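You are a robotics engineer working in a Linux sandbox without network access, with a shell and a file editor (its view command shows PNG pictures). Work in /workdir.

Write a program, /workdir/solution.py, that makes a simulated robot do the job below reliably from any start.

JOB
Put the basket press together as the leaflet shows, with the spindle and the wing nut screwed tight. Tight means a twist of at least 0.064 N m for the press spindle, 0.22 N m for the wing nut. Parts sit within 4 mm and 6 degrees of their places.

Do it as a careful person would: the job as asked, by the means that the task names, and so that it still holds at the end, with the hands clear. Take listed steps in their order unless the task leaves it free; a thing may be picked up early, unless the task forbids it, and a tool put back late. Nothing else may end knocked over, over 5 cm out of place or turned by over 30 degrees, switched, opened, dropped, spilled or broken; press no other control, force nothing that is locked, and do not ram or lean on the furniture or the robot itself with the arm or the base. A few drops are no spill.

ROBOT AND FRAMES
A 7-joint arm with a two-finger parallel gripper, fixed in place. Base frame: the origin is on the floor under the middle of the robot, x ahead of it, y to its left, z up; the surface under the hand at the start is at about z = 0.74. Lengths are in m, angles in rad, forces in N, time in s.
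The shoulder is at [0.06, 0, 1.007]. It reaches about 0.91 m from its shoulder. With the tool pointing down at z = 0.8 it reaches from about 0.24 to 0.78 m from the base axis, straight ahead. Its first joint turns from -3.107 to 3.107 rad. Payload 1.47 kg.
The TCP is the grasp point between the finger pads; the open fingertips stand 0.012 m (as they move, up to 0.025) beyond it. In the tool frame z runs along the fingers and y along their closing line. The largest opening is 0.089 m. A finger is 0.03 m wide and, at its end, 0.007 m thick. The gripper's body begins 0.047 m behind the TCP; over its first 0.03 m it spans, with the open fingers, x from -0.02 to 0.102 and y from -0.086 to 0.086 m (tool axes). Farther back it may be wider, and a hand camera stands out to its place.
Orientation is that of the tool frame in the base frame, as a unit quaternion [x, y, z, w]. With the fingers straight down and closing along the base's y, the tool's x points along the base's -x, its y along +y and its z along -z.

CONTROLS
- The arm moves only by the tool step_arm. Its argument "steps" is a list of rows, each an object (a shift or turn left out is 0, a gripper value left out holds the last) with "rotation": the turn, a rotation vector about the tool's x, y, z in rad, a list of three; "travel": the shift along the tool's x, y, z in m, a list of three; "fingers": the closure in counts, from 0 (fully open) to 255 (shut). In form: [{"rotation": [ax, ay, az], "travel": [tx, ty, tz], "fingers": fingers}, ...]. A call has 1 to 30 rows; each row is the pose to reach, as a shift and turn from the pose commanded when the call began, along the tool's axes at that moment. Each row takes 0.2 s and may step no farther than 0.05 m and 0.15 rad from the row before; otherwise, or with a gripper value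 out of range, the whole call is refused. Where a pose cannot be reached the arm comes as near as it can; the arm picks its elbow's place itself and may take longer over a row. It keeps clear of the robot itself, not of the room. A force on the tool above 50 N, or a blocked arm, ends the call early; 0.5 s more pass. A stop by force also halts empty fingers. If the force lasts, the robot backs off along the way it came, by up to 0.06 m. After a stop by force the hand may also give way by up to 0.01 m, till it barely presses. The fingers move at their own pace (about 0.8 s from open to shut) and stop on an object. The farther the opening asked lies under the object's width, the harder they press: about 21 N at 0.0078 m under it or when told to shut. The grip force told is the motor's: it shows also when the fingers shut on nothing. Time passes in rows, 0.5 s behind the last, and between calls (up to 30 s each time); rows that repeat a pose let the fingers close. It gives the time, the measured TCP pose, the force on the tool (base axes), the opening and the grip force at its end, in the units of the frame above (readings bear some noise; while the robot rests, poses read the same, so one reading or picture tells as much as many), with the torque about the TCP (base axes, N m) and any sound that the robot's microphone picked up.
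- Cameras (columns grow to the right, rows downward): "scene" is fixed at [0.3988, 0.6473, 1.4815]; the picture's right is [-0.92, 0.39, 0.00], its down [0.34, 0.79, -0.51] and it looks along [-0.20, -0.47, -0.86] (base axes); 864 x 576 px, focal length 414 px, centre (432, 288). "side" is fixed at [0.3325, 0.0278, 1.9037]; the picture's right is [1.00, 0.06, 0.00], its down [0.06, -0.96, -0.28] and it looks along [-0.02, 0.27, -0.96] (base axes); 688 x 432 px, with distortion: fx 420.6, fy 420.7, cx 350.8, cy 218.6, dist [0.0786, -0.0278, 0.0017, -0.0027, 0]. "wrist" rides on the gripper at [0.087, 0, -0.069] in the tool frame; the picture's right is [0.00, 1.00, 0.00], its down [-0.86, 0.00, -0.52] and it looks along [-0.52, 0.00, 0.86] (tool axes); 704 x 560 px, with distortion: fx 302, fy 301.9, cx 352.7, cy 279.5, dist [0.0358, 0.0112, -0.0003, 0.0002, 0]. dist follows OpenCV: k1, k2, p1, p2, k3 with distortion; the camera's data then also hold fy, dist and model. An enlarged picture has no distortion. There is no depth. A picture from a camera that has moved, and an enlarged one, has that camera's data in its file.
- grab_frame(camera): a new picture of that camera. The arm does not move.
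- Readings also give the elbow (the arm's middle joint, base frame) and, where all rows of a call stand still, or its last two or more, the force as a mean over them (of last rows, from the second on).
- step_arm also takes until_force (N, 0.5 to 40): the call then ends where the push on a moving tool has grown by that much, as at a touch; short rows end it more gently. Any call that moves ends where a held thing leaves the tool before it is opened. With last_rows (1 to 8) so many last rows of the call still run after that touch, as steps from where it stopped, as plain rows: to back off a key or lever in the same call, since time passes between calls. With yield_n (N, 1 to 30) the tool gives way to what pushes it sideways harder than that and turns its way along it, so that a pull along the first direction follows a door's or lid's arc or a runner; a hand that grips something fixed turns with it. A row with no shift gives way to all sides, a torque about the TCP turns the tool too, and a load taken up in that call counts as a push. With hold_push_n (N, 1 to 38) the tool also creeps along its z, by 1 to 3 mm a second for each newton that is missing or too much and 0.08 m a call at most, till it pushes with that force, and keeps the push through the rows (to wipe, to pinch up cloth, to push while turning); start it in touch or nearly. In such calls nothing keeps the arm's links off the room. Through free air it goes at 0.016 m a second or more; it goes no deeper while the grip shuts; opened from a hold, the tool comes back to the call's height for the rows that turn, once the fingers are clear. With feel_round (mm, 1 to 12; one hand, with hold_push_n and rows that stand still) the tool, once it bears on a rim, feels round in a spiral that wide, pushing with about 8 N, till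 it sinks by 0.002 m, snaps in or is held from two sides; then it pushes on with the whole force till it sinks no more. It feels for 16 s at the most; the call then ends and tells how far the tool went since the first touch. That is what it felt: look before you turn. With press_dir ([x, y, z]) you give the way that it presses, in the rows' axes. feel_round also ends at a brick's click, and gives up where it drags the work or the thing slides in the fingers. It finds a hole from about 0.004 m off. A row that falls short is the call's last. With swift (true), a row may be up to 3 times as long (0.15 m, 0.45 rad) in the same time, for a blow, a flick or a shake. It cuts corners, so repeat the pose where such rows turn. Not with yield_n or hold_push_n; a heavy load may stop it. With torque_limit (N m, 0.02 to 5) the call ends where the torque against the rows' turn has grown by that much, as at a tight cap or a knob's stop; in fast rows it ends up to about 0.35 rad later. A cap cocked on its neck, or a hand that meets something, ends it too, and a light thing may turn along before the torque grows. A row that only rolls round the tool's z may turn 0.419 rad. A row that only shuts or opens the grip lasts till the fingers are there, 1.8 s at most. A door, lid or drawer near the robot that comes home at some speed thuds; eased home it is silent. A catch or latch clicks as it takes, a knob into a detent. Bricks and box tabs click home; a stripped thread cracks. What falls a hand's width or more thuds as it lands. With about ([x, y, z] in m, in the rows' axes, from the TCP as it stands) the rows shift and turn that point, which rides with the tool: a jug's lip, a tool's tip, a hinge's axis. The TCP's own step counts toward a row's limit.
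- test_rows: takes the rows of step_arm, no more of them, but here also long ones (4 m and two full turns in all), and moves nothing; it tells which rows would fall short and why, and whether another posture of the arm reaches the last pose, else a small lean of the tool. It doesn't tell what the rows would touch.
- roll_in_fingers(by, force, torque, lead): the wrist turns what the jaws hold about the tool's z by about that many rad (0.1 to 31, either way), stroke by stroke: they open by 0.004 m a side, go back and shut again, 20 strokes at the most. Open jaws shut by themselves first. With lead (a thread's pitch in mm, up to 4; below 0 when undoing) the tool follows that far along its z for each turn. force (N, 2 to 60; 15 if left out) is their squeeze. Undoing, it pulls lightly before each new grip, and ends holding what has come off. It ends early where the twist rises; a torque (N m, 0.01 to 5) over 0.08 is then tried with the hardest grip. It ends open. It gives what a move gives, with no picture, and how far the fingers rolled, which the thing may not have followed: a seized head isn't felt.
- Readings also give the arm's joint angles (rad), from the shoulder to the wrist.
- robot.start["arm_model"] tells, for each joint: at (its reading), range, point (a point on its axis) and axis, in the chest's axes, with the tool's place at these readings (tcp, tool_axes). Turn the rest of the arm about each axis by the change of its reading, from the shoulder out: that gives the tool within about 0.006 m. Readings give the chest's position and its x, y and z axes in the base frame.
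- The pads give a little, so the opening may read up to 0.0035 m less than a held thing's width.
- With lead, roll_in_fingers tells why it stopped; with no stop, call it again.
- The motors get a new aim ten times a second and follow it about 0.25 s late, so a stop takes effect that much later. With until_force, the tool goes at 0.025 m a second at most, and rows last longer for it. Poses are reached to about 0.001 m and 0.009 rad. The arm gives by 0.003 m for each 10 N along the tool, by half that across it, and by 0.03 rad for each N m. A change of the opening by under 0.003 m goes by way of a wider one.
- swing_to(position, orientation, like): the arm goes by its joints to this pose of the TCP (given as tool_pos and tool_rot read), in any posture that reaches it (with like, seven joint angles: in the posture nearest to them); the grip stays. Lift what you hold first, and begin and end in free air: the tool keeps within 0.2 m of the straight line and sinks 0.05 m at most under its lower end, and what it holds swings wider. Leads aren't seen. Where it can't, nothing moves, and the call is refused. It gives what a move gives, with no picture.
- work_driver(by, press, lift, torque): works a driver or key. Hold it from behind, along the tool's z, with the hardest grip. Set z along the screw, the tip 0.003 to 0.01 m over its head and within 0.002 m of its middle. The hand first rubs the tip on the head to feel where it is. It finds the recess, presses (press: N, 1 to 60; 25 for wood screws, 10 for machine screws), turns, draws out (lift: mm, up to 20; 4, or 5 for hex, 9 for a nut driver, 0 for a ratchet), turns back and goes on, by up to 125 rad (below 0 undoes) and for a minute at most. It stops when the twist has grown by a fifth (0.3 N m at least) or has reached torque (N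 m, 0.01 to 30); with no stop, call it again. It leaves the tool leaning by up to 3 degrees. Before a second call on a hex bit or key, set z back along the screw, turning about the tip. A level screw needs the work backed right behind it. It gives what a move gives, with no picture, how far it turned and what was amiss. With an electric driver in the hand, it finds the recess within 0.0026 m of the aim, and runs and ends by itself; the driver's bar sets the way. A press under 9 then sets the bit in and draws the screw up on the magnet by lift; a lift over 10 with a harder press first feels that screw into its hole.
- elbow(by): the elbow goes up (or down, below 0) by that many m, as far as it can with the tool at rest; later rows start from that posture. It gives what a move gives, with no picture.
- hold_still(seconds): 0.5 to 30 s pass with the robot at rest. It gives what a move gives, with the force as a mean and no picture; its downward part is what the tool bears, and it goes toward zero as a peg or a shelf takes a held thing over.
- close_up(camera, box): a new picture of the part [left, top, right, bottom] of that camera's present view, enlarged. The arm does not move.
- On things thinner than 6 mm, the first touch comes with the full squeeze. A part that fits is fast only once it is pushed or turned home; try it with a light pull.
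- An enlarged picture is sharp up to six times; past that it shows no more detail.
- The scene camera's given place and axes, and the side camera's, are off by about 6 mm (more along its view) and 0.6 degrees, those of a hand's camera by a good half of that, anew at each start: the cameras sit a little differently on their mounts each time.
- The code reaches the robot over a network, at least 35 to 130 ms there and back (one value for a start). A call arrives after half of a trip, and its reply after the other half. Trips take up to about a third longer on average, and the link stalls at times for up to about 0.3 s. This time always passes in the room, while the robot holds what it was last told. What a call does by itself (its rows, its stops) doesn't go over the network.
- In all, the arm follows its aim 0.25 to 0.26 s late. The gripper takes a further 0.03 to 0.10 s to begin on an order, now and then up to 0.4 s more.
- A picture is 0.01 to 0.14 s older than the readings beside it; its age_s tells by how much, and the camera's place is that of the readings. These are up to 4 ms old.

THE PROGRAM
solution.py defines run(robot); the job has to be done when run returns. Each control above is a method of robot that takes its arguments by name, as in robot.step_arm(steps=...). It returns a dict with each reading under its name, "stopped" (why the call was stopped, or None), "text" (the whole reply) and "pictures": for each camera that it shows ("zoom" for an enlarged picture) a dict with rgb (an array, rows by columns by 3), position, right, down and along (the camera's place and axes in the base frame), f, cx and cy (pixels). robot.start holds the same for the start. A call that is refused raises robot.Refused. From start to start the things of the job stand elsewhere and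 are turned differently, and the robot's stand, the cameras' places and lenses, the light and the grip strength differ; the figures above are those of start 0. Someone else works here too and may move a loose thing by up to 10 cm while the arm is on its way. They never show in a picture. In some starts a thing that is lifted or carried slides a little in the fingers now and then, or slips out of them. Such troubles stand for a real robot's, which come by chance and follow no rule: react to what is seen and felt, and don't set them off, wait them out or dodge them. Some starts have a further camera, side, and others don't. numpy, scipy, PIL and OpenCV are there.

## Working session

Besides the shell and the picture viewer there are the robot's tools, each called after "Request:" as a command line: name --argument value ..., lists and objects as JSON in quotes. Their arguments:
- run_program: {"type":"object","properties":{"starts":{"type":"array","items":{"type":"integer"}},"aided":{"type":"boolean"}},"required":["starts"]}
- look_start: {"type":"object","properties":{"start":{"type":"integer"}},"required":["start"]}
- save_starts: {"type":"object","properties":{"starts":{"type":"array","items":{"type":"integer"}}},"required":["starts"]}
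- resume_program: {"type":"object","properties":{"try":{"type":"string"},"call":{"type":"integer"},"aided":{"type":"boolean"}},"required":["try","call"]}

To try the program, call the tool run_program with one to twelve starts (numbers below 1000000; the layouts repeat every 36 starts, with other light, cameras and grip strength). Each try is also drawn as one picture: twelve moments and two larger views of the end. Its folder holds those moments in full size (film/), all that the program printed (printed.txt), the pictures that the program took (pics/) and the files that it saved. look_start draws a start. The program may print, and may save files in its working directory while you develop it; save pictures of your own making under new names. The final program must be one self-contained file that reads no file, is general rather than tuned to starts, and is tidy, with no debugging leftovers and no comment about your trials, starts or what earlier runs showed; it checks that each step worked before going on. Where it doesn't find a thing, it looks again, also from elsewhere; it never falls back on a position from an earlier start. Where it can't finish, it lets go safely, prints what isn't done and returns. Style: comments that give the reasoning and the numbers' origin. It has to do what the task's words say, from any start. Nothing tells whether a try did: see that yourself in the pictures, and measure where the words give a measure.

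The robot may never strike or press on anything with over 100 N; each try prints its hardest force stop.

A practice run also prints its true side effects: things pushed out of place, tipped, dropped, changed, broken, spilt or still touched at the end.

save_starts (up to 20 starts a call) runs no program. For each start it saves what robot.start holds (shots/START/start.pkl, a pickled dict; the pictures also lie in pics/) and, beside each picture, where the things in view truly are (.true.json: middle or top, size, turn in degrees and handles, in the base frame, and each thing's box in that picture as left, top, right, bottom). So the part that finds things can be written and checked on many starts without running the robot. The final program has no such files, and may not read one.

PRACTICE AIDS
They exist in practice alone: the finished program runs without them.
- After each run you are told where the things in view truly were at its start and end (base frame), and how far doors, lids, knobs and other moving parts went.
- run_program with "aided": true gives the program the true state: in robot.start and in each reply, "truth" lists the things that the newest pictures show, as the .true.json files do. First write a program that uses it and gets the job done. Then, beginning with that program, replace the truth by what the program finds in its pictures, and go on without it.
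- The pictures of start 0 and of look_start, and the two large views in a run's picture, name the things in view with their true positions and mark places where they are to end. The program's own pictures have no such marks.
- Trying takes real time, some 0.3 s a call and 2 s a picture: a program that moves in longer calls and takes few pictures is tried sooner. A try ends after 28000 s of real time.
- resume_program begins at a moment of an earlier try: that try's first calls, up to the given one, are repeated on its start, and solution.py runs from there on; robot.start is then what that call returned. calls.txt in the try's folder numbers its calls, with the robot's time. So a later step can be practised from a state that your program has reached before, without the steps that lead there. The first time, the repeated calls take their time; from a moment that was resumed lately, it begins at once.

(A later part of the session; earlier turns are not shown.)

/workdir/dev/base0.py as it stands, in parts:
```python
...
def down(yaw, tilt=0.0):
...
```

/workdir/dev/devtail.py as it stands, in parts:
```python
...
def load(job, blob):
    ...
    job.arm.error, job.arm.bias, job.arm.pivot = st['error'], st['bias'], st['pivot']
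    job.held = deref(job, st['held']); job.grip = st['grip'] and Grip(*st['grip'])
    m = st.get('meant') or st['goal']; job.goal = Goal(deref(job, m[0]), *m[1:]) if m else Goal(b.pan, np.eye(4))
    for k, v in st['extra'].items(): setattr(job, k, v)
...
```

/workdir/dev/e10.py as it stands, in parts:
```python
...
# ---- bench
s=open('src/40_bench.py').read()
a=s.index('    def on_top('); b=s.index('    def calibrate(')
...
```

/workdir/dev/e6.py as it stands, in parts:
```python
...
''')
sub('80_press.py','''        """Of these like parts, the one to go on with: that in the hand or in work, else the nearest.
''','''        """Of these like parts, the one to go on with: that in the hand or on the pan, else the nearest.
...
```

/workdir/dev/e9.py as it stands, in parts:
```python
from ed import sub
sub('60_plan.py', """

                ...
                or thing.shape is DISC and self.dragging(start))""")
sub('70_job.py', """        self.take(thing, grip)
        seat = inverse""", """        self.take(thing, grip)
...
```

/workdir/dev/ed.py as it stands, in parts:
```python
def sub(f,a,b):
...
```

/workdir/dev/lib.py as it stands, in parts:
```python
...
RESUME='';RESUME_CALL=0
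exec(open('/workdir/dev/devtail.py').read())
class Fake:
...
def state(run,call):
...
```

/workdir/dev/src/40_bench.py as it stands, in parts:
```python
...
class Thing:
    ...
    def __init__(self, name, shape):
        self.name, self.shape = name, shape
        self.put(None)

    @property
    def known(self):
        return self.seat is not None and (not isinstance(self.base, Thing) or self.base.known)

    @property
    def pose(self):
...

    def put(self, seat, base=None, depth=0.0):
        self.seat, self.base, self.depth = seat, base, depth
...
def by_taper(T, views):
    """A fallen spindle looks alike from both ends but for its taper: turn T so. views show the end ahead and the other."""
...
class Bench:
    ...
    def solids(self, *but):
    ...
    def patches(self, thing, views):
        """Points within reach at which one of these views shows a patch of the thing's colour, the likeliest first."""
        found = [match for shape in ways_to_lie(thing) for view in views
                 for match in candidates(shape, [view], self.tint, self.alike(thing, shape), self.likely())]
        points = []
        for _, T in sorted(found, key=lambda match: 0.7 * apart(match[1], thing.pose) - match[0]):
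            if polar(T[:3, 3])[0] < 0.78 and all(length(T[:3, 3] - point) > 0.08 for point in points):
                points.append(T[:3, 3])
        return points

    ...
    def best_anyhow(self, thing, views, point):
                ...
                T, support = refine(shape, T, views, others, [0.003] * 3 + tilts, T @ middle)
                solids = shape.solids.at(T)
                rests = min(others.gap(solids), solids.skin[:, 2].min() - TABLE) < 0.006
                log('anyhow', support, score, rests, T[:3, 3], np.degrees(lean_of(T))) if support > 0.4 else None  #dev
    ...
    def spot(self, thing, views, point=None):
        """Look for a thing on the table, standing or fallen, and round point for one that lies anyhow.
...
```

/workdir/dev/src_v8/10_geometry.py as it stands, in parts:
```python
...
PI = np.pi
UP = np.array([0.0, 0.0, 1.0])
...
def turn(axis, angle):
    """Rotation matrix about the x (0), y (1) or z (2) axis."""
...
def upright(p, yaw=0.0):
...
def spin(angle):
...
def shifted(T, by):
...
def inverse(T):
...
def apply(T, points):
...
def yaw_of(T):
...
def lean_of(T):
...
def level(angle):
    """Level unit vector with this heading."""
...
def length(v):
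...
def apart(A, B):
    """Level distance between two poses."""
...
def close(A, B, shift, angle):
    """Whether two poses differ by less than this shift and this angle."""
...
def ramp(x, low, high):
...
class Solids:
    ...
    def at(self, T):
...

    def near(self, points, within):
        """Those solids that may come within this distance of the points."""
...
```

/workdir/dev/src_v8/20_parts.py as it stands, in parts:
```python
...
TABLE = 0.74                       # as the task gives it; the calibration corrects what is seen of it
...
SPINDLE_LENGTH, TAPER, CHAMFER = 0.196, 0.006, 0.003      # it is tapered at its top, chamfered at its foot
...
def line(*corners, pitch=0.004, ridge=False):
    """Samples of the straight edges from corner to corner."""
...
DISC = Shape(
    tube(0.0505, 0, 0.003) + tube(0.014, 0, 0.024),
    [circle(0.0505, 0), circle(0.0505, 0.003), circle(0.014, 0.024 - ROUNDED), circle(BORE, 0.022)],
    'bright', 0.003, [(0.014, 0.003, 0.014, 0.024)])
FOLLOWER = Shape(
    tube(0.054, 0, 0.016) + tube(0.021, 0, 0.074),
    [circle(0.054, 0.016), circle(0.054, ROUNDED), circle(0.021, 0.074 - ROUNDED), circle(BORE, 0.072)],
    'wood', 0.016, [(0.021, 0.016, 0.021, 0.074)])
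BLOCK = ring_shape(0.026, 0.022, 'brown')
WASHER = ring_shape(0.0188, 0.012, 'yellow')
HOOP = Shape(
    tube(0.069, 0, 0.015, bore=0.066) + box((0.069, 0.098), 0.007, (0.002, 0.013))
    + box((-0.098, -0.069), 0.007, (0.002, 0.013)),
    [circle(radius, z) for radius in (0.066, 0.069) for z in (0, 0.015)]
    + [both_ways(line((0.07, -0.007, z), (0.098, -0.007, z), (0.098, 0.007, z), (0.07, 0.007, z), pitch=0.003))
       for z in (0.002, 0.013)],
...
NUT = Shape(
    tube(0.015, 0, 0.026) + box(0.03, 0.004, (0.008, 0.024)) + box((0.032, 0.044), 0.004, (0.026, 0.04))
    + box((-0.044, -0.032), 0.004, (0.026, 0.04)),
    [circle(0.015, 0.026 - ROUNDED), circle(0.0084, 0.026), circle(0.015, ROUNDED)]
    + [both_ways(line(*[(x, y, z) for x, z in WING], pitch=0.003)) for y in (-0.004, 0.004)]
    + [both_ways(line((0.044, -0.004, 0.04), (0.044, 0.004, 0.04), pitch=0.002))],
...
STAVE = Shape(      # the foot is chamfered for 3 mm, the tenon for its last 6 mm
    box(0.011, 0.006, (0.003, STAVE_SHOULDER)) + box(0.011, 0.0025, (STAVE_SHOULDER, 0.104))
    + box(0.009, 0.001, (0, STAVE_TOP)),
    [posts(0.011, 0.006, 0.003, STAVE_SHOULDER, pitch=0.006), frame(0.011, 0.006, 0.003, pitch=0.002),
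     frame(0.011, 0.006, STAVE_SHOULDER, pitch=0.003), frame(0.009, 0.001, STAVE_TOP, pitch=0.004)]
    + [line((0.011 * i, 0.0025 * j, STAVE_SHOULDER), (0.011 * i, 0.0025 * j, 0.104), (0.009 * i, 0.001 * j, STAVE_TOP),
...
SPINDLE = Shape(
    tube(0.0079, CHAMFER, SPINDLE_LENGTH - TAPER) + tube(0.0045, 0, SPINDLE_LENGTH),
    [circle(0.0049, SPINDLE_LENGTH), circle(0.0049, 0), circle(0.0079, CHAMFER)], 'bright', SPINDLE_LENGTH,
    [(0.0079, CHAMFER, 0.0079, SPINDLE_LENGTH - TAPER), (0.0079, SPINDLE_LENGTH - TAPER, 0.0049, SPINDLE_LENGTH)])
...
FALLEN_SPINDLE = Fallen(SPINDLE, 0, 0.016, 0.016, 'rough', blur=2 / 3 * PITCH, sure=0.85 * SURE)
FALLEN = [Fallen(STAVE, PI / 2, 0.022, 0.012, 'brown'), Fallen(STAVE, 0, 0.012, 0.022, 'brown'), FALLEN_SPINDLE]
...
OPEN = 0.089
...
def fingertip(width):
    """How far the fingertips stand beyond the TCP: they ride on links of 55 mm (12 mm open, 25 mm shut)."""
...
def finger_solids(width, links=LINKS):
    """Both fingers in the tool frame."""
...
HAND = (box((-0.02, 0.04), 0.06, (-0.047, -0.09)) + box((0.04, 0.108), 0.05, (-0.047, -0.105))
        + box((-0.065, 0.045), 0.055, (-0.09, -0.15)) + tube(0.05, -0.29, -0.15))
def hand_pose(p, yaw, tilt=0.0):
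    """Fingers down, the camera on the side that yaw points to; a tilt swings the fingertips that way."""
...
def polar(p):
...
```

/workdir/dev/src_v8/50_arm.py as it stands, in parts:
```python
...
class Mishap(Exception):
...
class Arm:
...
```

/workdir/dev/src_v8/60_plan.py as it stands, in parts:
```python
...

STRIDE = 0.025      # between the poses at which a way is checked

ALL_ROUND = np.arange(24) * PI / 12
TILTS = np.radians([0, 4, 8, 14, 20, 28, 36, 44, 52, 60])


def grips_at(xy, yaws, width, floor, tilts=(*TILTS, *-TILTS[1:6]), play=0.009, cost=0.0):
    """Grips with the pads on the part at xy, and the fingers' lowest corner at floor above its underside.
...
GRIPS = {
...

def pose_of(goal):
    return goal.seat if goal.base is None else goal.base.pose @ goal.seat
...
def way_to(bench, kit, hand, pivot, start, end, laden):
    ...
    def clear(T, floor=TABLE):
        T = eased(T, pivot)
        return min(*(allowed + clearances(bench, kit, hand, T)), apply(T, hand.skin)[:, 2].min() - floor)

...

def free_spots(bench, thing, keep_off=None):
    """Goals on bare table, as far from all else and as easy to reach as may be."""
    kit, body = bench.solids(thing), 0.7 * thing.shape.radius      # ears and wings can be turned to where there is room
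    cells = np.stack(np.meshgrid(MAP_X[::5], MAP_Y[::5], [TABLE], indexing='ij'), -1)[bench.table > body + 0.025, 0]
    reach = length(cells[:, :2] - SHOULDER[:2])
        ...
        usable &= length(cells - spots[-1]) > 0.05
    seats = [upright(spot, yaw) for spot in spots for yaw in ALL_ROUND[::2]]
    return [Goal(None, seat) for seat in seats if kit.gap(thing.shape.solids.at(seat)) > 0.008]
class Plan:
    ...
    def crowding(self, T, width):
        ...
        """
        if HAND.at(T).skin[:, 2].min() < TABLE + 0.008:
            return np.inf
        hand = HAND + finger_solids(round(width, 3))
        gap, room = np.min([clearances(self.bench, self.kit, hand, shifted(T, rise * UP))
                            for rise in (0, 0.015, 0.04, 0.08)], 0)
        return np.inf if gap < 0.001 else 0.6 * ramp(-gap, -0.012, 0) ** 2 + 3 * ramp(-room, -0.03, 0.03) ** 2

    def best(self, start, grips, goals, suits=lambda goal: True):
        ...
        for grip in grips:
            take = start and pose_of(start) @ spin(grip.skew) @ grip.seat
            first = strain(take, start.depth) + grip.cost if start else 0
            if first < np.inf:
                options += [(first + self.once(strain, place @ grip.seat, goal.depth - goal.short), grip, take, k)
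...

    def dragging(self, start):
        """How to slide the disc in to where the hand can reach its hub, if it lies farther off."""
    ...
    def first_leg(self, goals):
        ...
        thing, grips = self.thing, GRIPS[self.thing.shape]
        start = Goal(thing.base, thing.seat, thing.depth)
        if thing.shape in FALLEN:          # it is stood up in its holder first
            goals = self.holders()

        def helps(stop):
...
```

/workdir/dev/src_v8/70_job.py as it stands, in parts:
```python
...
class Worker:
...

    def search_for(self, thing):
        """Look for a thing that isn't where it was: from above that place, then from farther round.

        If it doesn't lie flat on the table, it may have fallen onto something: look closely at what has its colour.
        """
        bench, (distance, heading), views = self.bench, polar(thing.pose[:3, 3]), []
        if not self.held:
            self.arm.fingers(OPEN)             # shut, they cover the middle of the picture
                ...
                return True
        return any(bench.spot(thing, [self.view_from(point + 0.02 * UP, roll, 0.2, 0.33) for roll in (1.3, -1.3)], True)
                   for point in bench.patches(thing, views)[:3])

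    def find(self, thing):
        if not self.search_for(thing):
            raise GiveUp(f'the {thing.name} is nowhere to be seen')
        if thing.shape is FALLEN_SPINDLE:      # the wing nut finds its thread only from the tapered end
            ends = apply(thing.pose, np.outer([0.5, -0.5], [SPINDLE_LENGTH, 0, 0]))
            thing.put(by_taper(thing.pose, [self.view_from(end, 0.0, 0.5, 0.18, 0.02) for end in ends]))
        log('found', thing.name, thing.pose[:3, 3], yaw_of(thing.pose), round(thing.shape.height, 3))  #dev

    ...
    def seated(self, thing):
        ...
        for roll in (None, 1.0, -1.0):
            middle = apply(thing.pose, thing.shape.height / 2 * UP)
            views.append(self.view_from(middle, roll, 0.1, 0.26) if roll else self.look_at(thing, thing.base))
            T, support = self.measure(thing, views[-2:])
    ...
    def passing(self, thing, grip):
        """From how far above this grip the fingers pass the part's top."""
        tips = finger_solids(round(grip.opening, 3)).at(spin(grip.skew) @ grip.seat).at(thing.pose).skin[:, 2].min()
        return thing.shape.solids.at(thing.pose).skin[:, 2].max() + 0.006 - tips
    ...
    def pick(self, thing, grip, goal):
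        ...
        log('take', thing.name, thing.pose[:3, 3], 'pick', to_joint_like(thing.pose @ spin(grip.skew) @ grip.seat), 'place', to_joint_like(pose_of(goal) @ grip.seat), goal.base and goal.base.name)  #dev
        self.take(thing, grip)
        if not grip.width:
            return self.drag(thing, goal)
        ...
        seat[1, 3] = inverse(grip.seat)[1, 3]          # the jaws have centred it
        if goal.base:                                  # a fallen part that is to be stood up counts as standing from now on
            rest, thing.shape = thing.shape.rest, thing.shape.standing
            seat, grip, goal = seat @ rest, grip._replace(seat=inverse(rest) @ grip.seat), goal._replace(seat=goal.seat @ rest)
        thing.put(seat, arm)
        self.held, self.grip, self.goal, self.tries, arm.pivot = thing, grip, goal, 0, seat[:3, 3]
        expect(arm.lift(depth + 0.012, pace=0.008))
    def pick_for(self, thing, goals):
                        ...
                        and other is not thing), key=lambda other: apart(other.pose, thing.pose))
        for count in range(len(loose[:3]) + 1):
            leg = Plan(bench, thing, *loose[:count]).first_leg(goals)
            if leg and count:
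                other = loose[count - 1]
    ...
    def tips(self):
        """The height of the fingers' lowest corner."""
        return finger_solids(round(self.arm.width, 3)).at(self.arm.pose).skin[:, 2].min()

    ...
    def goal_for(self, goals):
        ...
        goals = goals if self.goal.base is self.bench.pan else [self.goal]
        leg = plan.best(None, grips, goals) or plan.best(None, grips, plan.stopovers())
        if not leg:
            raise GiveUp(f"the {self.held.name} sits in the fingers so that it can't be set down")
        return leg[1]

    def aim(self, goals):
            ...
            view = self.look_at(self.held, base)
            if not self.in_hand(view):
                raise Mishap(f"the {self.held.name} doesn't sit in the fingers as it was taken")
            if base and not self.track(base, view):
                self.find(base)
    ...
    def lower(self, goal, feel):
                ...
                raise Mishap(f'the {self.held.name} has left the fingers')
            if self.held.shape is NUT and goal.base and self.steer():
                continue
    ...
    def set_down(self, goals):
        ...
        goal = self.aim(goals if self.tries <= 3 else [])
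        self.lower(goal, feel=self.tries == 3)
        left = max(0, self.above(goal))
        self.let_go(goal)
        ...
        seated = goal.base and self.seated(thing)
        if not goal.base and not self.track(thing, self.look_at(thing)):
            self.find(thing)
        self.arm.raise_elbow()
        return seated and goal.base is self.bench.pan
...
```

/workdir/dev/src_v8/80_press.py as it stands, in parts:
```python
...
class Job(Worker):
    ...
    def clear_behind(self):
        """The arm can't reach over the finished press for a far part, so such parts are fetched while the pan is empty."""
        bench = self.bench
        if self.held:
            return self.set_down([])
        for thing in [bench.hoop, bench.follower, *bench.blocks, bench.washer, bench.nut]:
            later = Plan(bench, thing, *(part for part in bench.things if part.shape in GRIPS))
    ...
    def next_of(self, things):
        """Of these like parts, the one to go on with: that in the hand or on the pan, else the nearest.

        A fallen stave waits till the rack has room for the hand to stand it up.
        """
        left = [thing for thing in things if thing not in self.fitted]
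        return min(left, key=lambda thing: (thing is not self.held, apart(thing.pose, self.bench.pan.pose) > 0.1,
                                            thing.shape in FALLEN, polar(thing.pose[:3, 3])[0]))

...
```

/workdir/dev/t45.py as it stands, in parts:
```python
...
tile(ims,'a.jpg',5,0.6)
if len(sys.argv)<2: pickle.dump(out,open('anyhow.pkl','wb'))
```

View /workdir/dev/a.jpg

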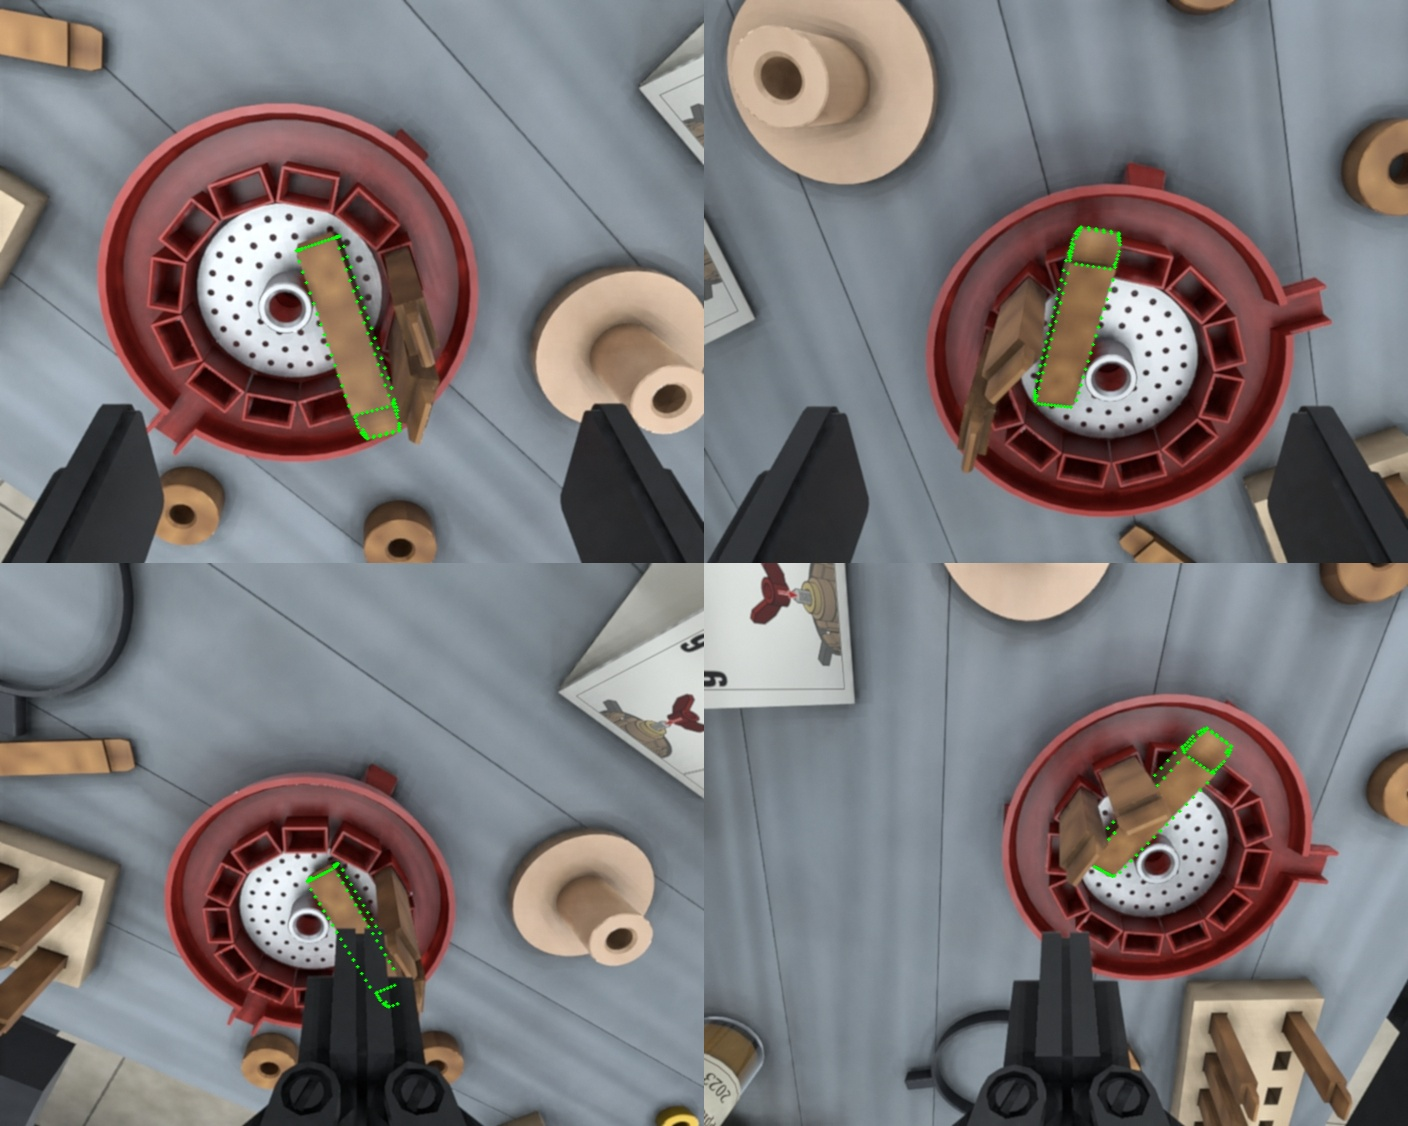

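```bash
cd /workdir/dev; cat > e11.py <<'E'
from ed import sub
P='60_plan.py'
sub(P,'''def pose_of(goal):''','''def across(width, *heights):
    return [(z * UP, level(angle), width) for z in heights for angle in ALL_ROUND[:12]]


def through(radius, height):
    return [(radius * level(angle) + height / 2 * UP, UP, height) for angle in ALL_ROUND[::2]]


# For a part that has fallen anyhow: where it can be pinched (point, direction, width), ...
PINCHES = {
    DISC: across(0.028, 0.016) + through(0.04, 0.003),
    STAVE: [(z * UP, level(angle), width) for z in (0.015, 0.035, 0.055, 0.075, 0.09)
            for angle, width in ((0, 0.022), (PI / 2, 0.012))],
    HOOP: [(0.0667 * level(angle) + 0.0075 * UP, level(angle), 0.0047) for angle in ALL_ROUND] + through(0.0675, 0.015),
    FOLLOWER: across(0.042, 0.04, 0.062) + through(0.044, 0.016),
    SPINDLE: across(0.016, 0.025, 0.06, 0.1, 0.135, 0.17),
    BLOCK: across(0.052, 0.011) + through(0.017, 0.022),
    WASHER: across(0.038, 0.006) + through(0.012, 0.012),
    # On its side, the nut can be pinched only by that half of the hub which lies above the wings.
    NUT: across(0.030, 0.018) + [((0, y, 0.016), level(0), 0.028) for y in (-0.008, 0.008)],
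}
# ... and which of its sides may face up when it is laid down.
UPS = {DISC: [UP], FOLLOWER: [UP], NUT: [UP], HOOP: [UP, -UP], BLOCK: [UP, -UP], WASHER: [UP, -UP],
       STAVE: [level(angle) for angle in ALL_ROUND[::6]], SPINDLE: [level(angle) for angle in ALL_ROUND]}


def any_grips(shape, T):
    """Grips from above for a part at T. They may close 20 degrees askew, since the jaws will turn it square."""
    standing = T @ shape.rest
    for (point, direction, width), side, askew in itertools.product(PINCHES[shape.standing], (1, -1), (0, 0.35)):
        x, y, z = side * standing[:3, :3] @ direction
        slope = np.arcsin(np.clip(z, -1, 1)) - np.sign(z) * askew
        if abs(slope) < 0.45 and slope * z >= 0:
            jaws = inverse(T) @ hand_pose(apply(standing, point), np.arctan2(y, x) + PI / 2) @ pose(R=turn(0, -slope))
            for tilt, (aside, deep) in itertools.product((*TILTS, *-TILTS[1:6]), (
                    (0, 0.011), (0, 0.006), (0, 0.003), (-0.009, 0.008), (0.009, 0.008))):
                yield Grip(jaws @ pose(R=turn(1, tilt)) @ pose((aside, 0, deep - fingertip(width))), width,
                           width + 0.009 + 0.025 * askew, cost=askew + 30 * (0.011 - deep))


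def pose_of(goal):''')
sub(P,'''def free_spots(bench, thing, keep_off=None):
    """Goals on bare table, as far from all else and as easy to reach as may be."""
    kit, body = bench.solids(thing), 0.7 * thing.shape.radius      # ears and wings can be turned to where there is room
''','''def free_spots(bench, thing, keep_off=None, rests=(np.eye(4),)):
    """Goals on bare table for a part in one of these attitudes, as far from all else and as easy to reach as may be."""
    kit = bench.solids(thing)
    body = 0.7 * length(apply(rests[0], thing.shape.solids.skin)[:, :2]).max()     # ears and wings can be turned aside
''')
sub(P,'''    seats = [upright(spot, yaw) for spot in spots for yaw in ALL_ROUND[::2]]''','''    seats = [upright(spot, yaw) @ rest for spot in spots for yaw in ALL_ROUND[::2] for rest in rests]''')
sub(P,'''        if HAND.at(T).skin[:, 2].min() < TABLE + 0.008:
            return np.inf
        hand = HAND + finger_solids(round(width, 3))
        gap, room = np.min([clearances(self.bench, self.kit, hand, shifted(T, rise * UP))
                            for rise in (0, 0.015, 0.04, 0.08)], 0)
        return np.inf if gap < 0.001 else 0.6 * ramp(-gap, -0.012, 0) ** 2 + 3 * ramp(-room, -0.03, 0.03) ** 2
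''','''        hand, gap, room = HAND + finger_solids(round(width, 3)), np.inf, np.inf
        if HAND.lowest(T) < TABLE + 0.008 or hand.lowest(T) < TABLE - 0.001:
            return np.inf
        for rise in RISES:
            gap, room = np.minimum((gap, room), clearances(self.bench, self.kit, hand, shifted(T, rise * UP)))
            if gap < 0.001:
                return np.inf
        return 0.6 * ramp(-gap, -0.012, 0) ** 2 + 3 * ramp(-room, -0.03, 0.03) ** 2

    def taking(self, start, grip):
        """The tool's pose for this grip, and its cost, which is higher if just that was tried in vain."""
        T = pose_of(start) @ spin(grip.skew) @ grip.seat
        return T, strain(T, start.depth) + grip.cost + 0.5 * sum(close(T, other, 0.008, 0.2) for other in self.thing.tried)
''')
sub(P,'''            take = start and pose_of(start) @ spin(grip.skew) @ grip.seat
            first = strain(take, start.depth) + grip.cost if start else 0
''','''            take, first = self.taking(start, grip) if start else (None, 0)
''')
sub(P,'''STRIDE = 0.025      # between the poses at which a way is checked
''','''STRIDE = 0.025      # between the poses at which a way is checked
RISES = 0, 0.015, 0.04, 0.08       # the heights at which the hand's way down to a part is checked
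''')
sub(P,'''    def dragging(self, start):''','''    def asides(self):
        """Lists of places on bare table, with the part ever farther short of lying flat: the rest it tips by itself."""
        shape, R = self.thing.shape, self.thing.pose[:3, :3]
        ups = sorted((R @ shape.rest[:3, :3] @ up for up in UPS[shape.standing]), key=lambda up: -up[2])[:4]
        for short in (0, 0.25, 0.5, 0.8)[:3 if shape is NUT else 4]:       # from 0.7 rad on, the nut would fall over
            rests = []
            for up in ups:
                T = pose(R=Rotation.from_rotvec(max(0, np.arccos(np.clip(up[2], -1, 1)) - short)
                                                * level(np.arctan2(-up[0], up[1]))).as_matrix() @ R)
                skin = apply(T, shape.solids.skin)
                rests.append(shifted(T, -np.r_[skin[:, :2].mean(0), skin[:, 2].min()]))
            yield free_spots(self.bench, self.thing, rests=rests)

    def dragging(self, start):''')
sub(P,'''        start = Goal(thing.base, thing.seat, thing.depth)
        if thing.shape in FALLEN:          # it is stood up in its holder first''','''        start = Goal(thing.base, thing.seat, thing.depth)
        if thing.base is None and lean_of(thing.pose) > 0.1:
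            return None
        if thing.shape in FALLEN:          # it is stood up in its holder first''')
open('src/'+P,'a').write('''
    def last_resort(self):
        """Any grip that the part's attitude allows, and a place where it will rest so that it can be taken anew."""
        thing, start = self.thing, Goal(self.thing.base, self.thing.seat, self.thing.depth)
        own = thing.shape.solids.at(thing.pose)

        def spares_the_part(grip, T):
            opened = HAND + finger_solids(round(grip.opening, 3))
            return (opened.lowest(T) > TABLE + 0.0015 and own.gap(finger_solids(round(grip.opening - 0.007, 3)).at(T)) > 0
                    and all(own.gap(opened.at(shifted(T, rise * UP))) > 0.001 for rise in RISES))

        options = sorted(((*self.taking(start, grip), grip) for grip in any_grips(thing.shape, thing.pose)),
                         key=lambda option: option[1])
        spares = functools.lru_cache(None)(lambda k: spares_the_part(options[k][2], options[k][0]))
        stands = thing.shape in (STAVE, SPINDLE) and lean_of(thing.pose) < 0.6
        for goals in itertools.chain([self.holders()] if stands else [], self.asides()):
            best, least = None, np.inf
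            for k, (T, cost, grip) in enumerate(options):
                if cost < least and spares(k):
                    cost += self.once(self.crowding, T, grip.opening)
                    leg = cost < least and self.best(None, [grip], goals)
                    if leg:
                        best, least = leg, cost
            if best:
                return best
        return None
''')
sub('10_geometry.py','''    def near(self, points, within):''','''    def lowest(self, T):
        """The height of the lowest point, with the set at T."""
        return (self.skin @ T[2, :3]).min() + T[2, 3]

    def near(self, points, within):''')
sub(P,"apply(T, hand.skin)[:, 2].min() - floor)","hand.lowest(T) - floor)")
sub('40_bench.py','''                solids = shape.solids.at(T)
                rests = min(others.gap(solids), solids.skin[:, 2].min() - TABLE) < 0.006''','''                rests = min(others.gap(shape.solids.at(T)), shape.solids.lowest(T) - TABLE) < 0.006''')
sub('40_bench.py','''        self.name, self.shape = name, shape
        self.put(None)''','''        self.name, self.shape = name, shape
        self.tried = []                # the tool's poses with which it was to be taken, since it last was
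        self.put(None)''')
J='70_job.py'
sub(J,'''    def search_for(self, thing):
        """Look for a thing that isn't where it was: from above that place, then from farther round.

        If it doesn't lie flat on the table, it may have fallen onto something: look closely at what has its colour.
        """
        bench, (distance, heading), views = self.bench, polar(thing.pose[:3, 3]), []
''','''    def look_closely(self, thing, point):
        """Look for a part that lies anyhow, from three sides of this point on the table."""
        self.arm.fingers(OPEN)
        point = np.r_[point[:2], TABLE + 0.05]
        return self.bench.spot(thing, [self.view_from(point, roll, 0.2, 0.3, 0.15) for roll in (2.0, 0.0, -2.0)], point)

    def search_for(self, thing):
        """Look for a thing that isn't where it was: from above that place, then from farther round.

        A part that doesn't lie flat on the table has fallen: look closely, there and at what has its colour.
        """
        bench, (distance, heading), views = self.bench, polar(thing.pose[:3, 3]), []
''')
sub(J,'''        return any(bench.spot(thing, [self.view_from(point + 0.02 * UP, roll, 0.2, 0.33) for roll in (1.3, -1.3)], True)
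                   for point in bench.patches(thing, views)[:3])

    def find(self, thing):
        if not self.search_for(thing):
            raise GiveUp(f'the {thing.name} is nowhere to be seen')
        if thing.shape is FALLEN_SPINDLE:      # the wing nut finds its thread only from the tapered end
            ends = apply(thing.pose, np.outer([0.5, -0.5], [SPINDLE_LENGTH, 0, 0]))
            thing.put(by_taper(thing.pose, [self.view_from(end, 0.0, 0.5, 0.18, 0.02) for end in ends]))
''','''        return thing.shape in GRIPS and any(self.look_closely(thing, point) for point in bench.patches(thing, views)[:4])

    def find(self, thing, closely=False):
        """Find a thing anew. With closely, the question is rather how it lies than where."""
        if not (self.look_closely(thing, thing.middle) if closely else self.search_for(thing)):
            if not closely:
                raise GiveUp(f'the {thing.name} is nowhere to be seen')
        elif thing.shape is FALLEN_SPINDLE:    # the wing nut finds its thread only from the tapered end
            ends = apply(thing.pose, np.outer([0.5, -0.5], [SPINDLE_LENGTH, 0, 0]))
            thing.put(by_taper(thing.pose, [self.view_from(end, 0.0, 0.5, 0.18, 0.02) for end in ends]))
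''')
sub(J,"yaw_of(thing.pose), round(thing.shape.height, 3))  #dev","yaw_of(thing.pose), round(thing.shape.height, 3), 'lean', np.degrees(lean_of(thing.pose)))  #dev")
sub('40_bench.py','''    def put(self, seat, base=None''','''    @property
    def middle(self):
        return apply(self.pose, self.shape.height / 2 * UP)

    def put(self, seat, base=None''')
sub('40_bench.py','''        """Points within reach at which one of these views shows a patch of the thing's colour, the likeliest first."""''','''        """Points within reach to look closely at: where the thing was, and where a view shows a patch of its colour."""''')
sub('40_bench.py','''        points = []
        for _, T in sorted(found, key=lambda match: 0.7 * apart(match[1], thing.pose) - match[0]):
            if polar(T[:3, 3])[0] < 0.78 and all(length(T[:3, 3] - point) > 0.08 for point in points):
                points.append(T[:3, 3])
        return points''','''        found.sort(key=lambda match: 0.7 * apart(match[1], thing.pose) - match[0])
        points = []
        for point in [thing.middle] + [T[:3, 3] for _, T in found]:
            if polar(point)[0] < 0.8 and all(length((point - other)[:2]) > 0.08 for other in points):
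                points.append(point)
        return points''')
sub(J,'''            middle = apply(thing.pose, thing.shape.height / 2 * UP)
            views.append(self.view_from(middle, roll''','''            views.append(self.view_from(thing.middle, roll''')
sub(J,'''        tips = finger_solids(round(grip.opening, 3)).at(spin(grip.skew) @ grip.seat).at(thing.pose).skin[:, 2].min()''','''        tips = finger_solids(round(grip.opening, 3)).lowest(thing.pose @ spin(grip.skew) @ grip.seat)''')
sub(J,'''finger_solids(round(self.arm.width, 3)).at(self.arm.pose).skin[:, 2].min()''','''finger_solids(round(self.arm.width, 3)).lowest(self.arm.pose)''')
sub(J,'''        self.take(thing, grip)
        if not grip.width:''','''        thing.tried.append(thing.pose @ spin(grip.skew) @ grip.seat)
        self.take(thing, grip)
        thing.tried.clear()
        if not grip.width:''')
sub(J,'''        for count in range(len(loose[:3]) + 1):
            leg = Plan(bench, thing, *loose[:count]).first_leg(goals)
''','''        for anyhow, count in itertools.product((False, True), range(len(loose[:3]) + 1)):
            plan = Plan(bench, thing, *loose[:count])
            leg = plan.last_resort() if anyhow else plan.first_leg(goals)
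''')
sub(J,'''        bench = self.bench
        loose = sorted(''','''        bench = self.bench
        if len(thing.tried) > 1:
            self.find(thing, closely=True)
        loose = sorted(''')
sub(J,'''        leg = plan.best(None, grips, goals) or plan.best(None, grips, plan.stopovers())
        if not leg:
            raise GiveUp(f"the {self.held.name} sits in the fingers so that it can't be set down")
        return leg[1]
''','''        for places in itertools.chain([goals], plan.resorts(self.goal.base is not None)):
            leg = plan.best(None, grips, places)
            if leg:
                return leg[1]
        raise GiveUp(f"the {self.held.name} sits in the fingers so that it can't be set down")
''')
sub(P,'''    def asides(self):
        """Lists of places on bare table, with the part ever farther short of lying flat: the rest it tips by itself."""
        shape, R = self.thing.shape, self.thing.pose[:3, :3]
''','''    def resorts(self, holders):
        """Lists of places to set the part down in any attitude, the best first.

        These are its holders, if asked for, and then bare table, ever farther short of flat: the rest it tips by itself.
        """
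        shape, R = self.thing.shape, self.thing.pose[:3, :3]
        if holders and shape in (STAVE, SPINDLE):
            yield self.holders()
''')
sub(P,'''        stands = thing.shape in (STAVE, SPINDLE) and lean_of(thing.pose) < 0.6
        for goals in itertools.chain([self.holders()] if stands else [], self.asides()):''','''        for goals in self.resorts(holders=lean_of(thing.pose) < 0.6):          # else its ends may be mistaken''')
sub(J,'''            if not self.in_hand(view):
                raise Mishap(f"the {self.held.name} doesn't sit in the fingers as it was taken")
            if base and''','''            if not self.in_hand(view) and (base or self.dropped()):
                raise Mishap(f"the {self.held.name} doesn't sit in the fingers as it was taken")
            if base and''')
sub(J,'''        self.lower(goal, feel=self.tries == 3)
        left = max(0, self.above(goal))''','''        if goal.base:
            self.lower(goal, feel=self.tries == 3)
        else:
            self.arm.line(self.hold_at(goal, -0.008), pace=0.004, until_force=5)
        left = max(0, self.above(goal))''')
sub(J,'''        if not goal.base and not self.track(thing, self.look_at(thing)):
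            self.find(thing)
''','''        if not goal.base:
            self.find(thing)
''')
sub(J,"if self.held.shape is NUT and goal.base and self.steer():","if self.held.shape is NUT and self.steer():")
sub('80_press.py','''        """Of these like parts, the one to go on with: that in the hand or on the pan, else the nearest.

        A fallen stave waits till the rack has room for the hand to stand it up.
        """
        left = [thing for thing in things if thing not in self.fitted]
        return min(left, key=lambda thing: (thing is not self.held, apart(thing.pose, self.bench.pan.pose) > 0.1,
                                            thing.shape in FALLEN, polar(thing.pose[:3, 3])[0]))''','''        """Of these like parts, the one to go on with: that in the hand, one that may be in the way, else the nearest.

        A stave that lies flat on the table waits till the rack has room for the hand to stand it up.
        """
        def rank(thing):
            astray = thing.base is not self.bench.rack and (thing.pose[2, 3] > TABLE + 0.01 or lean_of(thing.pose) > 0.1)
            return thing is not self.held, not astray, thing.shape in FALLEN, polar(thing.pose[:3, 3])[0]

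        return min((thing for thing in things if thing not in self.fitted), key=rank)''')
E
python3 e11.py; cat > t47.py <<'E'
from cases import *
from t44 import CASES
from lib import *
P=pickle.load(open('anyhow.pkl','rb'))
P[7]=pose((0.531,-0.277,0.802),turn(2,1.12)@Rotation.from_rotvec(np.radians([-6.5,13.1,0])).as_matrix())@FALLEN[0].rest
P[14]=upright((0.41,0.258,0.787),0.65); P[16]=upright((0.623,0.342,0.788),1.8)
ims=[]
for k in [int(a) for a in sys.argv[1:]] or sorted(P):
    run,c,calls=CASES[k]
    job,_=state(run,c); b=job.bench; thing=job.held; thing.shape=thing.shape.standing; thing.put(P[k]); job.held=None
    t0=time.time(); plan=Plan(b,thing); leg=plan.last_resort()
    if not leg: print(k,thing.name,'NONE',f'{time.time()-t0:.0f}s',flush=True); continue
    g,goal=leg; T=thing.pose@g.seat; G=pose_of(goal)@g.seat
    print(k,thing.name,f'{time.time()-t0:.0f}s lean {np.degrees(lean_of(thing.pose)):.0f} w {g.width} cost {g.cost:.2f} crowd {plan.crowding(T,g.opening):.2f} pick lean {180-np.degrees(lean_of(T)):.0f} goal',goal.base and goal.base.name,f'lean {180-np.degrees(lean_of(G)):.0f} part {np.degrees(lean_of(pose_of(goal))):.0f}',apply(g.seat,(fingertip(g.width)-.003)*UP).round(3),flush=True)
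E
timeout 550 python3 t47.py
```

```text
0 stave 2s lean 76 w 0.022 cost 0.24 crowd 0.44 pick lean 13 goal None lean 12 part 79 [-0.   -0.    0.09]
1 stave 1s lean 62 w 0.012 cost 0.59 crowd 0.14 pick lean 46 goal None lean 18 part 90 [ 0.    -0.     0.035]
2 wing nut 0s lean 91 w 0.028 cost 0.24 crowd 0.00 pick lean 16 goal None lean 59 part 29 [-0.    -0.008  0.016]
3 stave 0s lean 0 w 0.012 cost 0.00 crowd 0.00 pick lean 0 goal rack lean 0 part 0 [-0.    -0.     0.082]
4 stave 0s lean 0 w 0.012 cost 0.00 crowd 0.00 pick lean 0 goal rack lean 0 part 0 [-0.     0.     0.067]
5 block 3s lean 8 w 0.052 cost 0.09 crowd 0.22 pick lean 9 goal None lean 1 part 0 [0.009 0.002 0.006]
6 stave 7s lean 178 w 0.012 cost 0.09 crowd 0.40 pick lean 28 goal None lean 60 part 90 [-0.005  0.     0.024]
7 stave 3s lean 77 w 0.022 cost 0.24 crowd 0.41 pick lean 10 goal None lean 10 part 77 [0.   0.   0.09]
8 stave 1s lean 105 w 0.022 cost 0.24 crowd 0.00 pick lean 5 goal None lean 15 part 90 [-0.   -0.    0.09]
9 hoop 2s lean 145 w 0.0047 cost 0.24 crowd 0.19 pick lean 16 goal None lean 21 part 180 [ 0.058 -0.033  0.008]
10 stave 2s lean 66 w 0.012 cost 0.09 crowd 0.34 pick lean 52 goal None lean 28 part 90 [-0.     0.     0.065]
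11 stave 1s lean 25 w 0.012 cost 0.35 crowd 0.15 pick lean 3 goal rack lean 22 part 0 [-0.001  0.003  0.083]
12 block 3s lean 95 w 0.052 cost 0.09 crowd 0.00 pick lean 28 goal None lean 57 part 180 [-0.005  0.008  0.006]
13 stave 0s lean 26 w 0.022 cost 0.00 crowd 0.00 pick lean 5 goal rack lean 25 part 0 [ 0.    -0.003  0.083]
14 stave 1s lean 0 w 0.022 cost 0.09 crowd 0.11 pick lean 0 goal rack lean 0 part 0 [0.    0.009 0.07 ]
15 hoop 7s lean 124 w 0.015 cost 0.35 crowd 0.00 pick lean 14 goal None lean 56 part 166 [-0.001 -0.06   0.01 ]
16 stave NONE 4s
17 stave 0s lean 82 w 0.012 cost 0.09 crowd 0.00 pick lean 10 goal None lean 8 part 90 [0.006 0.    0.023]
18 block NONE 6s
19 stave 0s lean 0 w 0.012 cost 0.00 crowd 0.01 pick lean 0 goal rack lean 0 part 0 [-0.    -0.     0.082]
```

```bash
cd /workdir/dev; grep -n "skew" src/*.py | cut -c1-200
```

```text
src/40_bench.py:131:        """The pose of a part that was set into its seat, and its support. It may have stuck higher up, or askew."""
src/40_bench.py:135:        askew = search(shape, T, views, others, [0, 0, (0.002, 0.02), 0.14, 0.14, 0])
src/40_bench.py:136:        return likeliest([refine(shape, start, views, others, SEATED_PLAY) for start in (T, stuck, askew)], 0.06)
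src/60_plan.py:8:# skew: by so much the part will turn as the jaws close; cost: how much worse it is than the part's best grips.
src/60_plan.py:9:Grip = collections.namedtuple('Grip', 'seat width opening skew cost', defaults=[0.0, 0.0])
src/60_plan.py:73:    NUT: [grip._replace(opening=OPEN, skew=skew, cost=0.1 * abs(skew))
src/60_plan.py:74:          for grip in GRIPS[NUT] for skew in (-0.9, -0.6, -0.3, 0.3, 0.6, 0.9)],
src/60_plan.py:108:    """Grips from above for a part at T. They may close 20 degrees askew, since the jaws will turn it square."""
src/60_plan.py:110:    for (point, direction, width), side, askew in itertools.product(PINCHES[shape.standing], (1, -1), (0, 0.35)):
src/60_plan.py:112:        slope = np.arcsin(np.clip(z, -1, 1)) - np.sign(z) * askew
src/60_plan.py:118:                           width + 0.009 + 0.025 * askew, cost=askew + 30 * (0.011 - deep))
src/60_plan.py:224:        T = pose_of(start) @ spin(grip.skew) @ grip.seat
src/70_job.py:156:        tips = finger_solids(round(grip.opening, 3)).lowest(thing.pose @ spin(grip.skew) @ grip.seat)
src/70_job.py:162:        T = planned @ spin(grip.skew) @ grip.seat
src/70_job.py:172:        arm, T = self.arm, thing.pose @ spin(grip.skew) @ grip.seat
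src/70_job.py:193:        log('take', thing.name, thing.pose[:3, 3], 'pick', to_joint_like(thing.pose @ spin(grip.skew) @ grip.seat), 'place', to_joint_like(pose_of(goal) @ grip.seat), goal.base and g
src/70_job.py:194:        thing.tried.append(thing.pose @ spin(grip.skew) @ grip.seat)
src/70_job.py:199:        seat = inverse(arm.pose) @ thing.pose @ spin(grip.skew)
src/70_job.py:240:        plan, grips = Plan(self.bench, self.held), [self.grip._replace(seat=inverse(self.held.seat), skew=0.0)]
```

```bash
cd /workdir/dev; cat > e12.py <<'E'
from ed import sub
P='60_plan.py'; J='70_job.py'
sub(P,'''# skew: by so much the part will turn as the jaws close; cost: how much worse it is than the part's best grips.
Grip = collections.namedtuple('Grip', 'seat width opening skew cost', defaults=[0.0, 0.0])''','''# skew: how the part will turn as the jaws close; cost: how much worse it is than the part's best grips.
Grip = collections.namedtuple('Grip', 'seat width opening skew cost', defaults=[np.eye(4), 0.0])''')
sub(P,"opening=OPEN, skew=skew, cost","opening=OPEN, skew=spin(skew), cost")
for f in (P,J):
    s=open('src/'+f).read().replace('spin(grip.skew)','grip.skew').replace('skew=0.0)]','skew=np.eye(4))]'); open('src/'+f,'w').write(s)
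s=open('src/'+P).read(); a=s.index('def any_grips('); b=s.index('def pose_of(')
s=s[:a]+'''def any_grips(shape, T):
    """Grips from above for a part at T. The jaws may meet it 20 degrees askew, since they will turn it square."""
    standing = T @ shape.rest
    # How far from the pad's middle line, and how far behind the fingertips, the pinch may be.
    spots = [(0, 0.011), (0, 0.006), (0, 0.003), *itertools.product((-0.012, -0.007, 0.007, 0.012), (0.011, 0.006))]
    for (point, direction, width), side, askew in itertools.product(PINCHES[shape.standing], (1, -1), (0, 0.35)):
        x, y, z = side * standing[:3, :3] @ direction
        slope = np.arcsin(np.clip(z, -1, 1))
        if not askew <= abs(slope) < askew + 0.45:
            continue
        square, met = (inverse(T) @ hand_pose(apply(standing, point), np.arctan2(y, x) + PI / 2) @ pose(R=turn(0, -angle))
                       for angle in (slope, slope - np.sign(slope) * askew))
        for tilt, (aside, deep) in itertools.product(ALL_TILTS, spots):
            yield Grip(square @ pose(R=turn(1, tilt)) @ pose((aside, 0, deep - fingertip(width))), width,
                       width + 0.009 + 0.025 * askew, met @ inverse(square), askew + 15 * abs(aside) + 30 * (0.011 - deep))


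'''+s[b:]
open('src/'+P,'w').write(s)
sub(P,'''TILTS = np.radians([0, 4, 8, 14, 20, 28, 36, 44, 52, 60])
''','''TILTS = np.radians([0, 4, 8, 14, 20, 28, 36, 44, 52, 60])
ALL_TILTS = *TILTS, *-TILTS[1:6]       # the other way, the camera soon meets the table
''')
sub(P,"tilts=(*TILTS, *-TILTS[1:6]), play","tilts=ALL_TILTS, play")
sub(P,'''        def spares_the_part(grip, T):
            opened = HAND + finger_solids(round(grip.opening, 3))
            return (opened.lowest(T) > TABLE + 0.0015 and own.gap(finger_solids(round(grip.opening - 0.007, 3)).at(T)) > 0
                    and all(own.gap(opened.at(shifted(T, rise * UP))) > 0.001 for rise in RISES))

        options = sorted(((*self.taking(start, grip), grip) for grip in any_grips(thing.shape, thing.pose)),
                         key=lambda option: option[1])
        spares = functools.lru_cache(None)(lambda k: spares_the_part(options[k][2], options[k][0]))
''','''        options = sorted(((*self.taking(start, grip), grip) for grip in any_grips(thing.shape, thing.pose)),
                         key=lambda option: option[1])

        @functools.lru_cache(None)
        def meets_only_the_pinch(k):
            T, _, grip = options[k]
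            opened, shut = HAND + finger_solids(round(grip.opening, 3)), finger_solids(round(grip.width + 0.002, 3))
            return (opened.lowest(T) > TABLE + 0.0015 and own.gap(shut.at(thing.pose @ grip.seat)) > 0
                    and all(own.gap(opened.at(shifted(T, rise * UP))) > 0.001 for rise in RISES))

''')
sub(P,"if cost < least and spares(k):","if cost < least and meets_only_the_pinch(k):")
sub(P,'''thing.shape.solids.at(thing.pose)

        options''','''thing.shape.solids.at(thing.pose)
        options''')
E
python3 e12.py; sed -i 's/T=thing.pose@g.seat; G/T=thing.pose@g.skew@g.seat; G/' t47.py; python3 - <<'E'
s=open('/workdir/dev/devtail.py').read()
s=s.replace("job.grip = st['grip'] and Grip(*st['grip'])","job.grip = st['grip'] and Grip(*st['grip'])\n    if job.grip and np.isscalar(job.grip.skew): job.grip = job.grip._replace(skew=spin(job.grip.skew))")
open('/workdir/dev/devtail.py','w').write(s)
E
timeout 550 python3 t47.py
```

```text
0 stave 2s lean 76 w 0.022 cost 0.33 crowd 0.28 pick lean 23 goal None lean 34 part 90 [-0.    -0.004  0.063]
1 stave 1s lean 62 w 0.012 cost 0.53 crowd 0.01 pick lean 17 goal None lean 27 part 90 [-0.002 -0.     0.021]
2 wing nut 1s lean 91 w 0.028 cost 0.24 crowd 0.00 pick lean 16 goal None lean 59 part 29 [-0.    -0.008  0.016]
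3 stave 0s lean 0 w 0.012 cost 0.00 crowd 0.00 pick lean 0 goal rack lean 0 part 0 [-0.    -0.     0.082]
4 stave 0s lean 0 w 0.012 cost 0.00 crowd 0.00 pick lean 0 goal rack lean 0 part 0 [-0.     0.     0.067]
5 block 6s lean 8 w 0.052 cost 0.18 crowd 0.28 pick lean 9 goal None lean 1 part 0 [0.012 0.003 0.003]
6 stave 14s lean 178 w 0.022 cost 0.33 crowd 0.12 pick lean 28 goal None lean 62 part 90 [0.    0.009 0.023]
7 stave 6s lean 77 w 0.022 cost 0.25 crowd 0.45 pick lean 6 goal None lean 6 part 77 [0.    0.005 0.096]
8 stave 1s lean 105 w 0.022 cost 0.24 crowd 0.00 pick lean 5 goal None lean 15 part 90 [-0.   -0.    0.09]
9 hoop 1s lean 145 w 0.0047 cost 0.33 crowd 0.00 pick lean 7 goal None lean 35 part 180 [ 0.064 -0.023  0.003]
10 stave 3s lean 66 w 0.012 cost 0.33 crowd 0.29 pick lean 52 goal None lean 28 part 90 [0.003 0.    0.067]
11 stave 1s lean 25 w 0.022 cost 0.18 crowd 0.11 pick lean 10 goal rack lean 28 part 0 [-0.    -0.007  0.042]
12 block 6s lean 95 w 0.052 cost 0.18 crowd 0.00 pick lean 28 goal None lean 57 part 180 [-0.007  0.011  0.005]
13 stave 0s lean 26 w 0.022 cost 0.00 crowd 0.00 pick lean 5 goal rack lean 25 part 0 [ 0.    -0.003  0.083]
14 stave 1s lean 0 w 0.022 cost 0.18 crowd 0.02 pick lean 0 goal rack lean 0 part 0 [0.    0.012 0.067]
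15 hoop 6s lean 124 w 0.0047 cost 0.33 crowd 0.39 pick lean 18 goal None lean 46 part 180 [-0.062  0.027  0.001]
16 stave 2s lean 0 w 0.022 cost 0.18 crowd 0.34 pick lean 0 goal rack lean 0 part 0 [0.    0.012 0.082]
17 stave 1s lean 82 w 0.012 cost 0.15 crowd 0.00 pick lean 10 goal None lean 8 part 90 [0.003 0.    0.015]
18 block NONE 14s
19 stave 0s lean 0 w 0.012 cost 0.00 crowd 0.01 pick lean 0 goal rack lean 0 part 0 [-0.    -0.     0.082]
```

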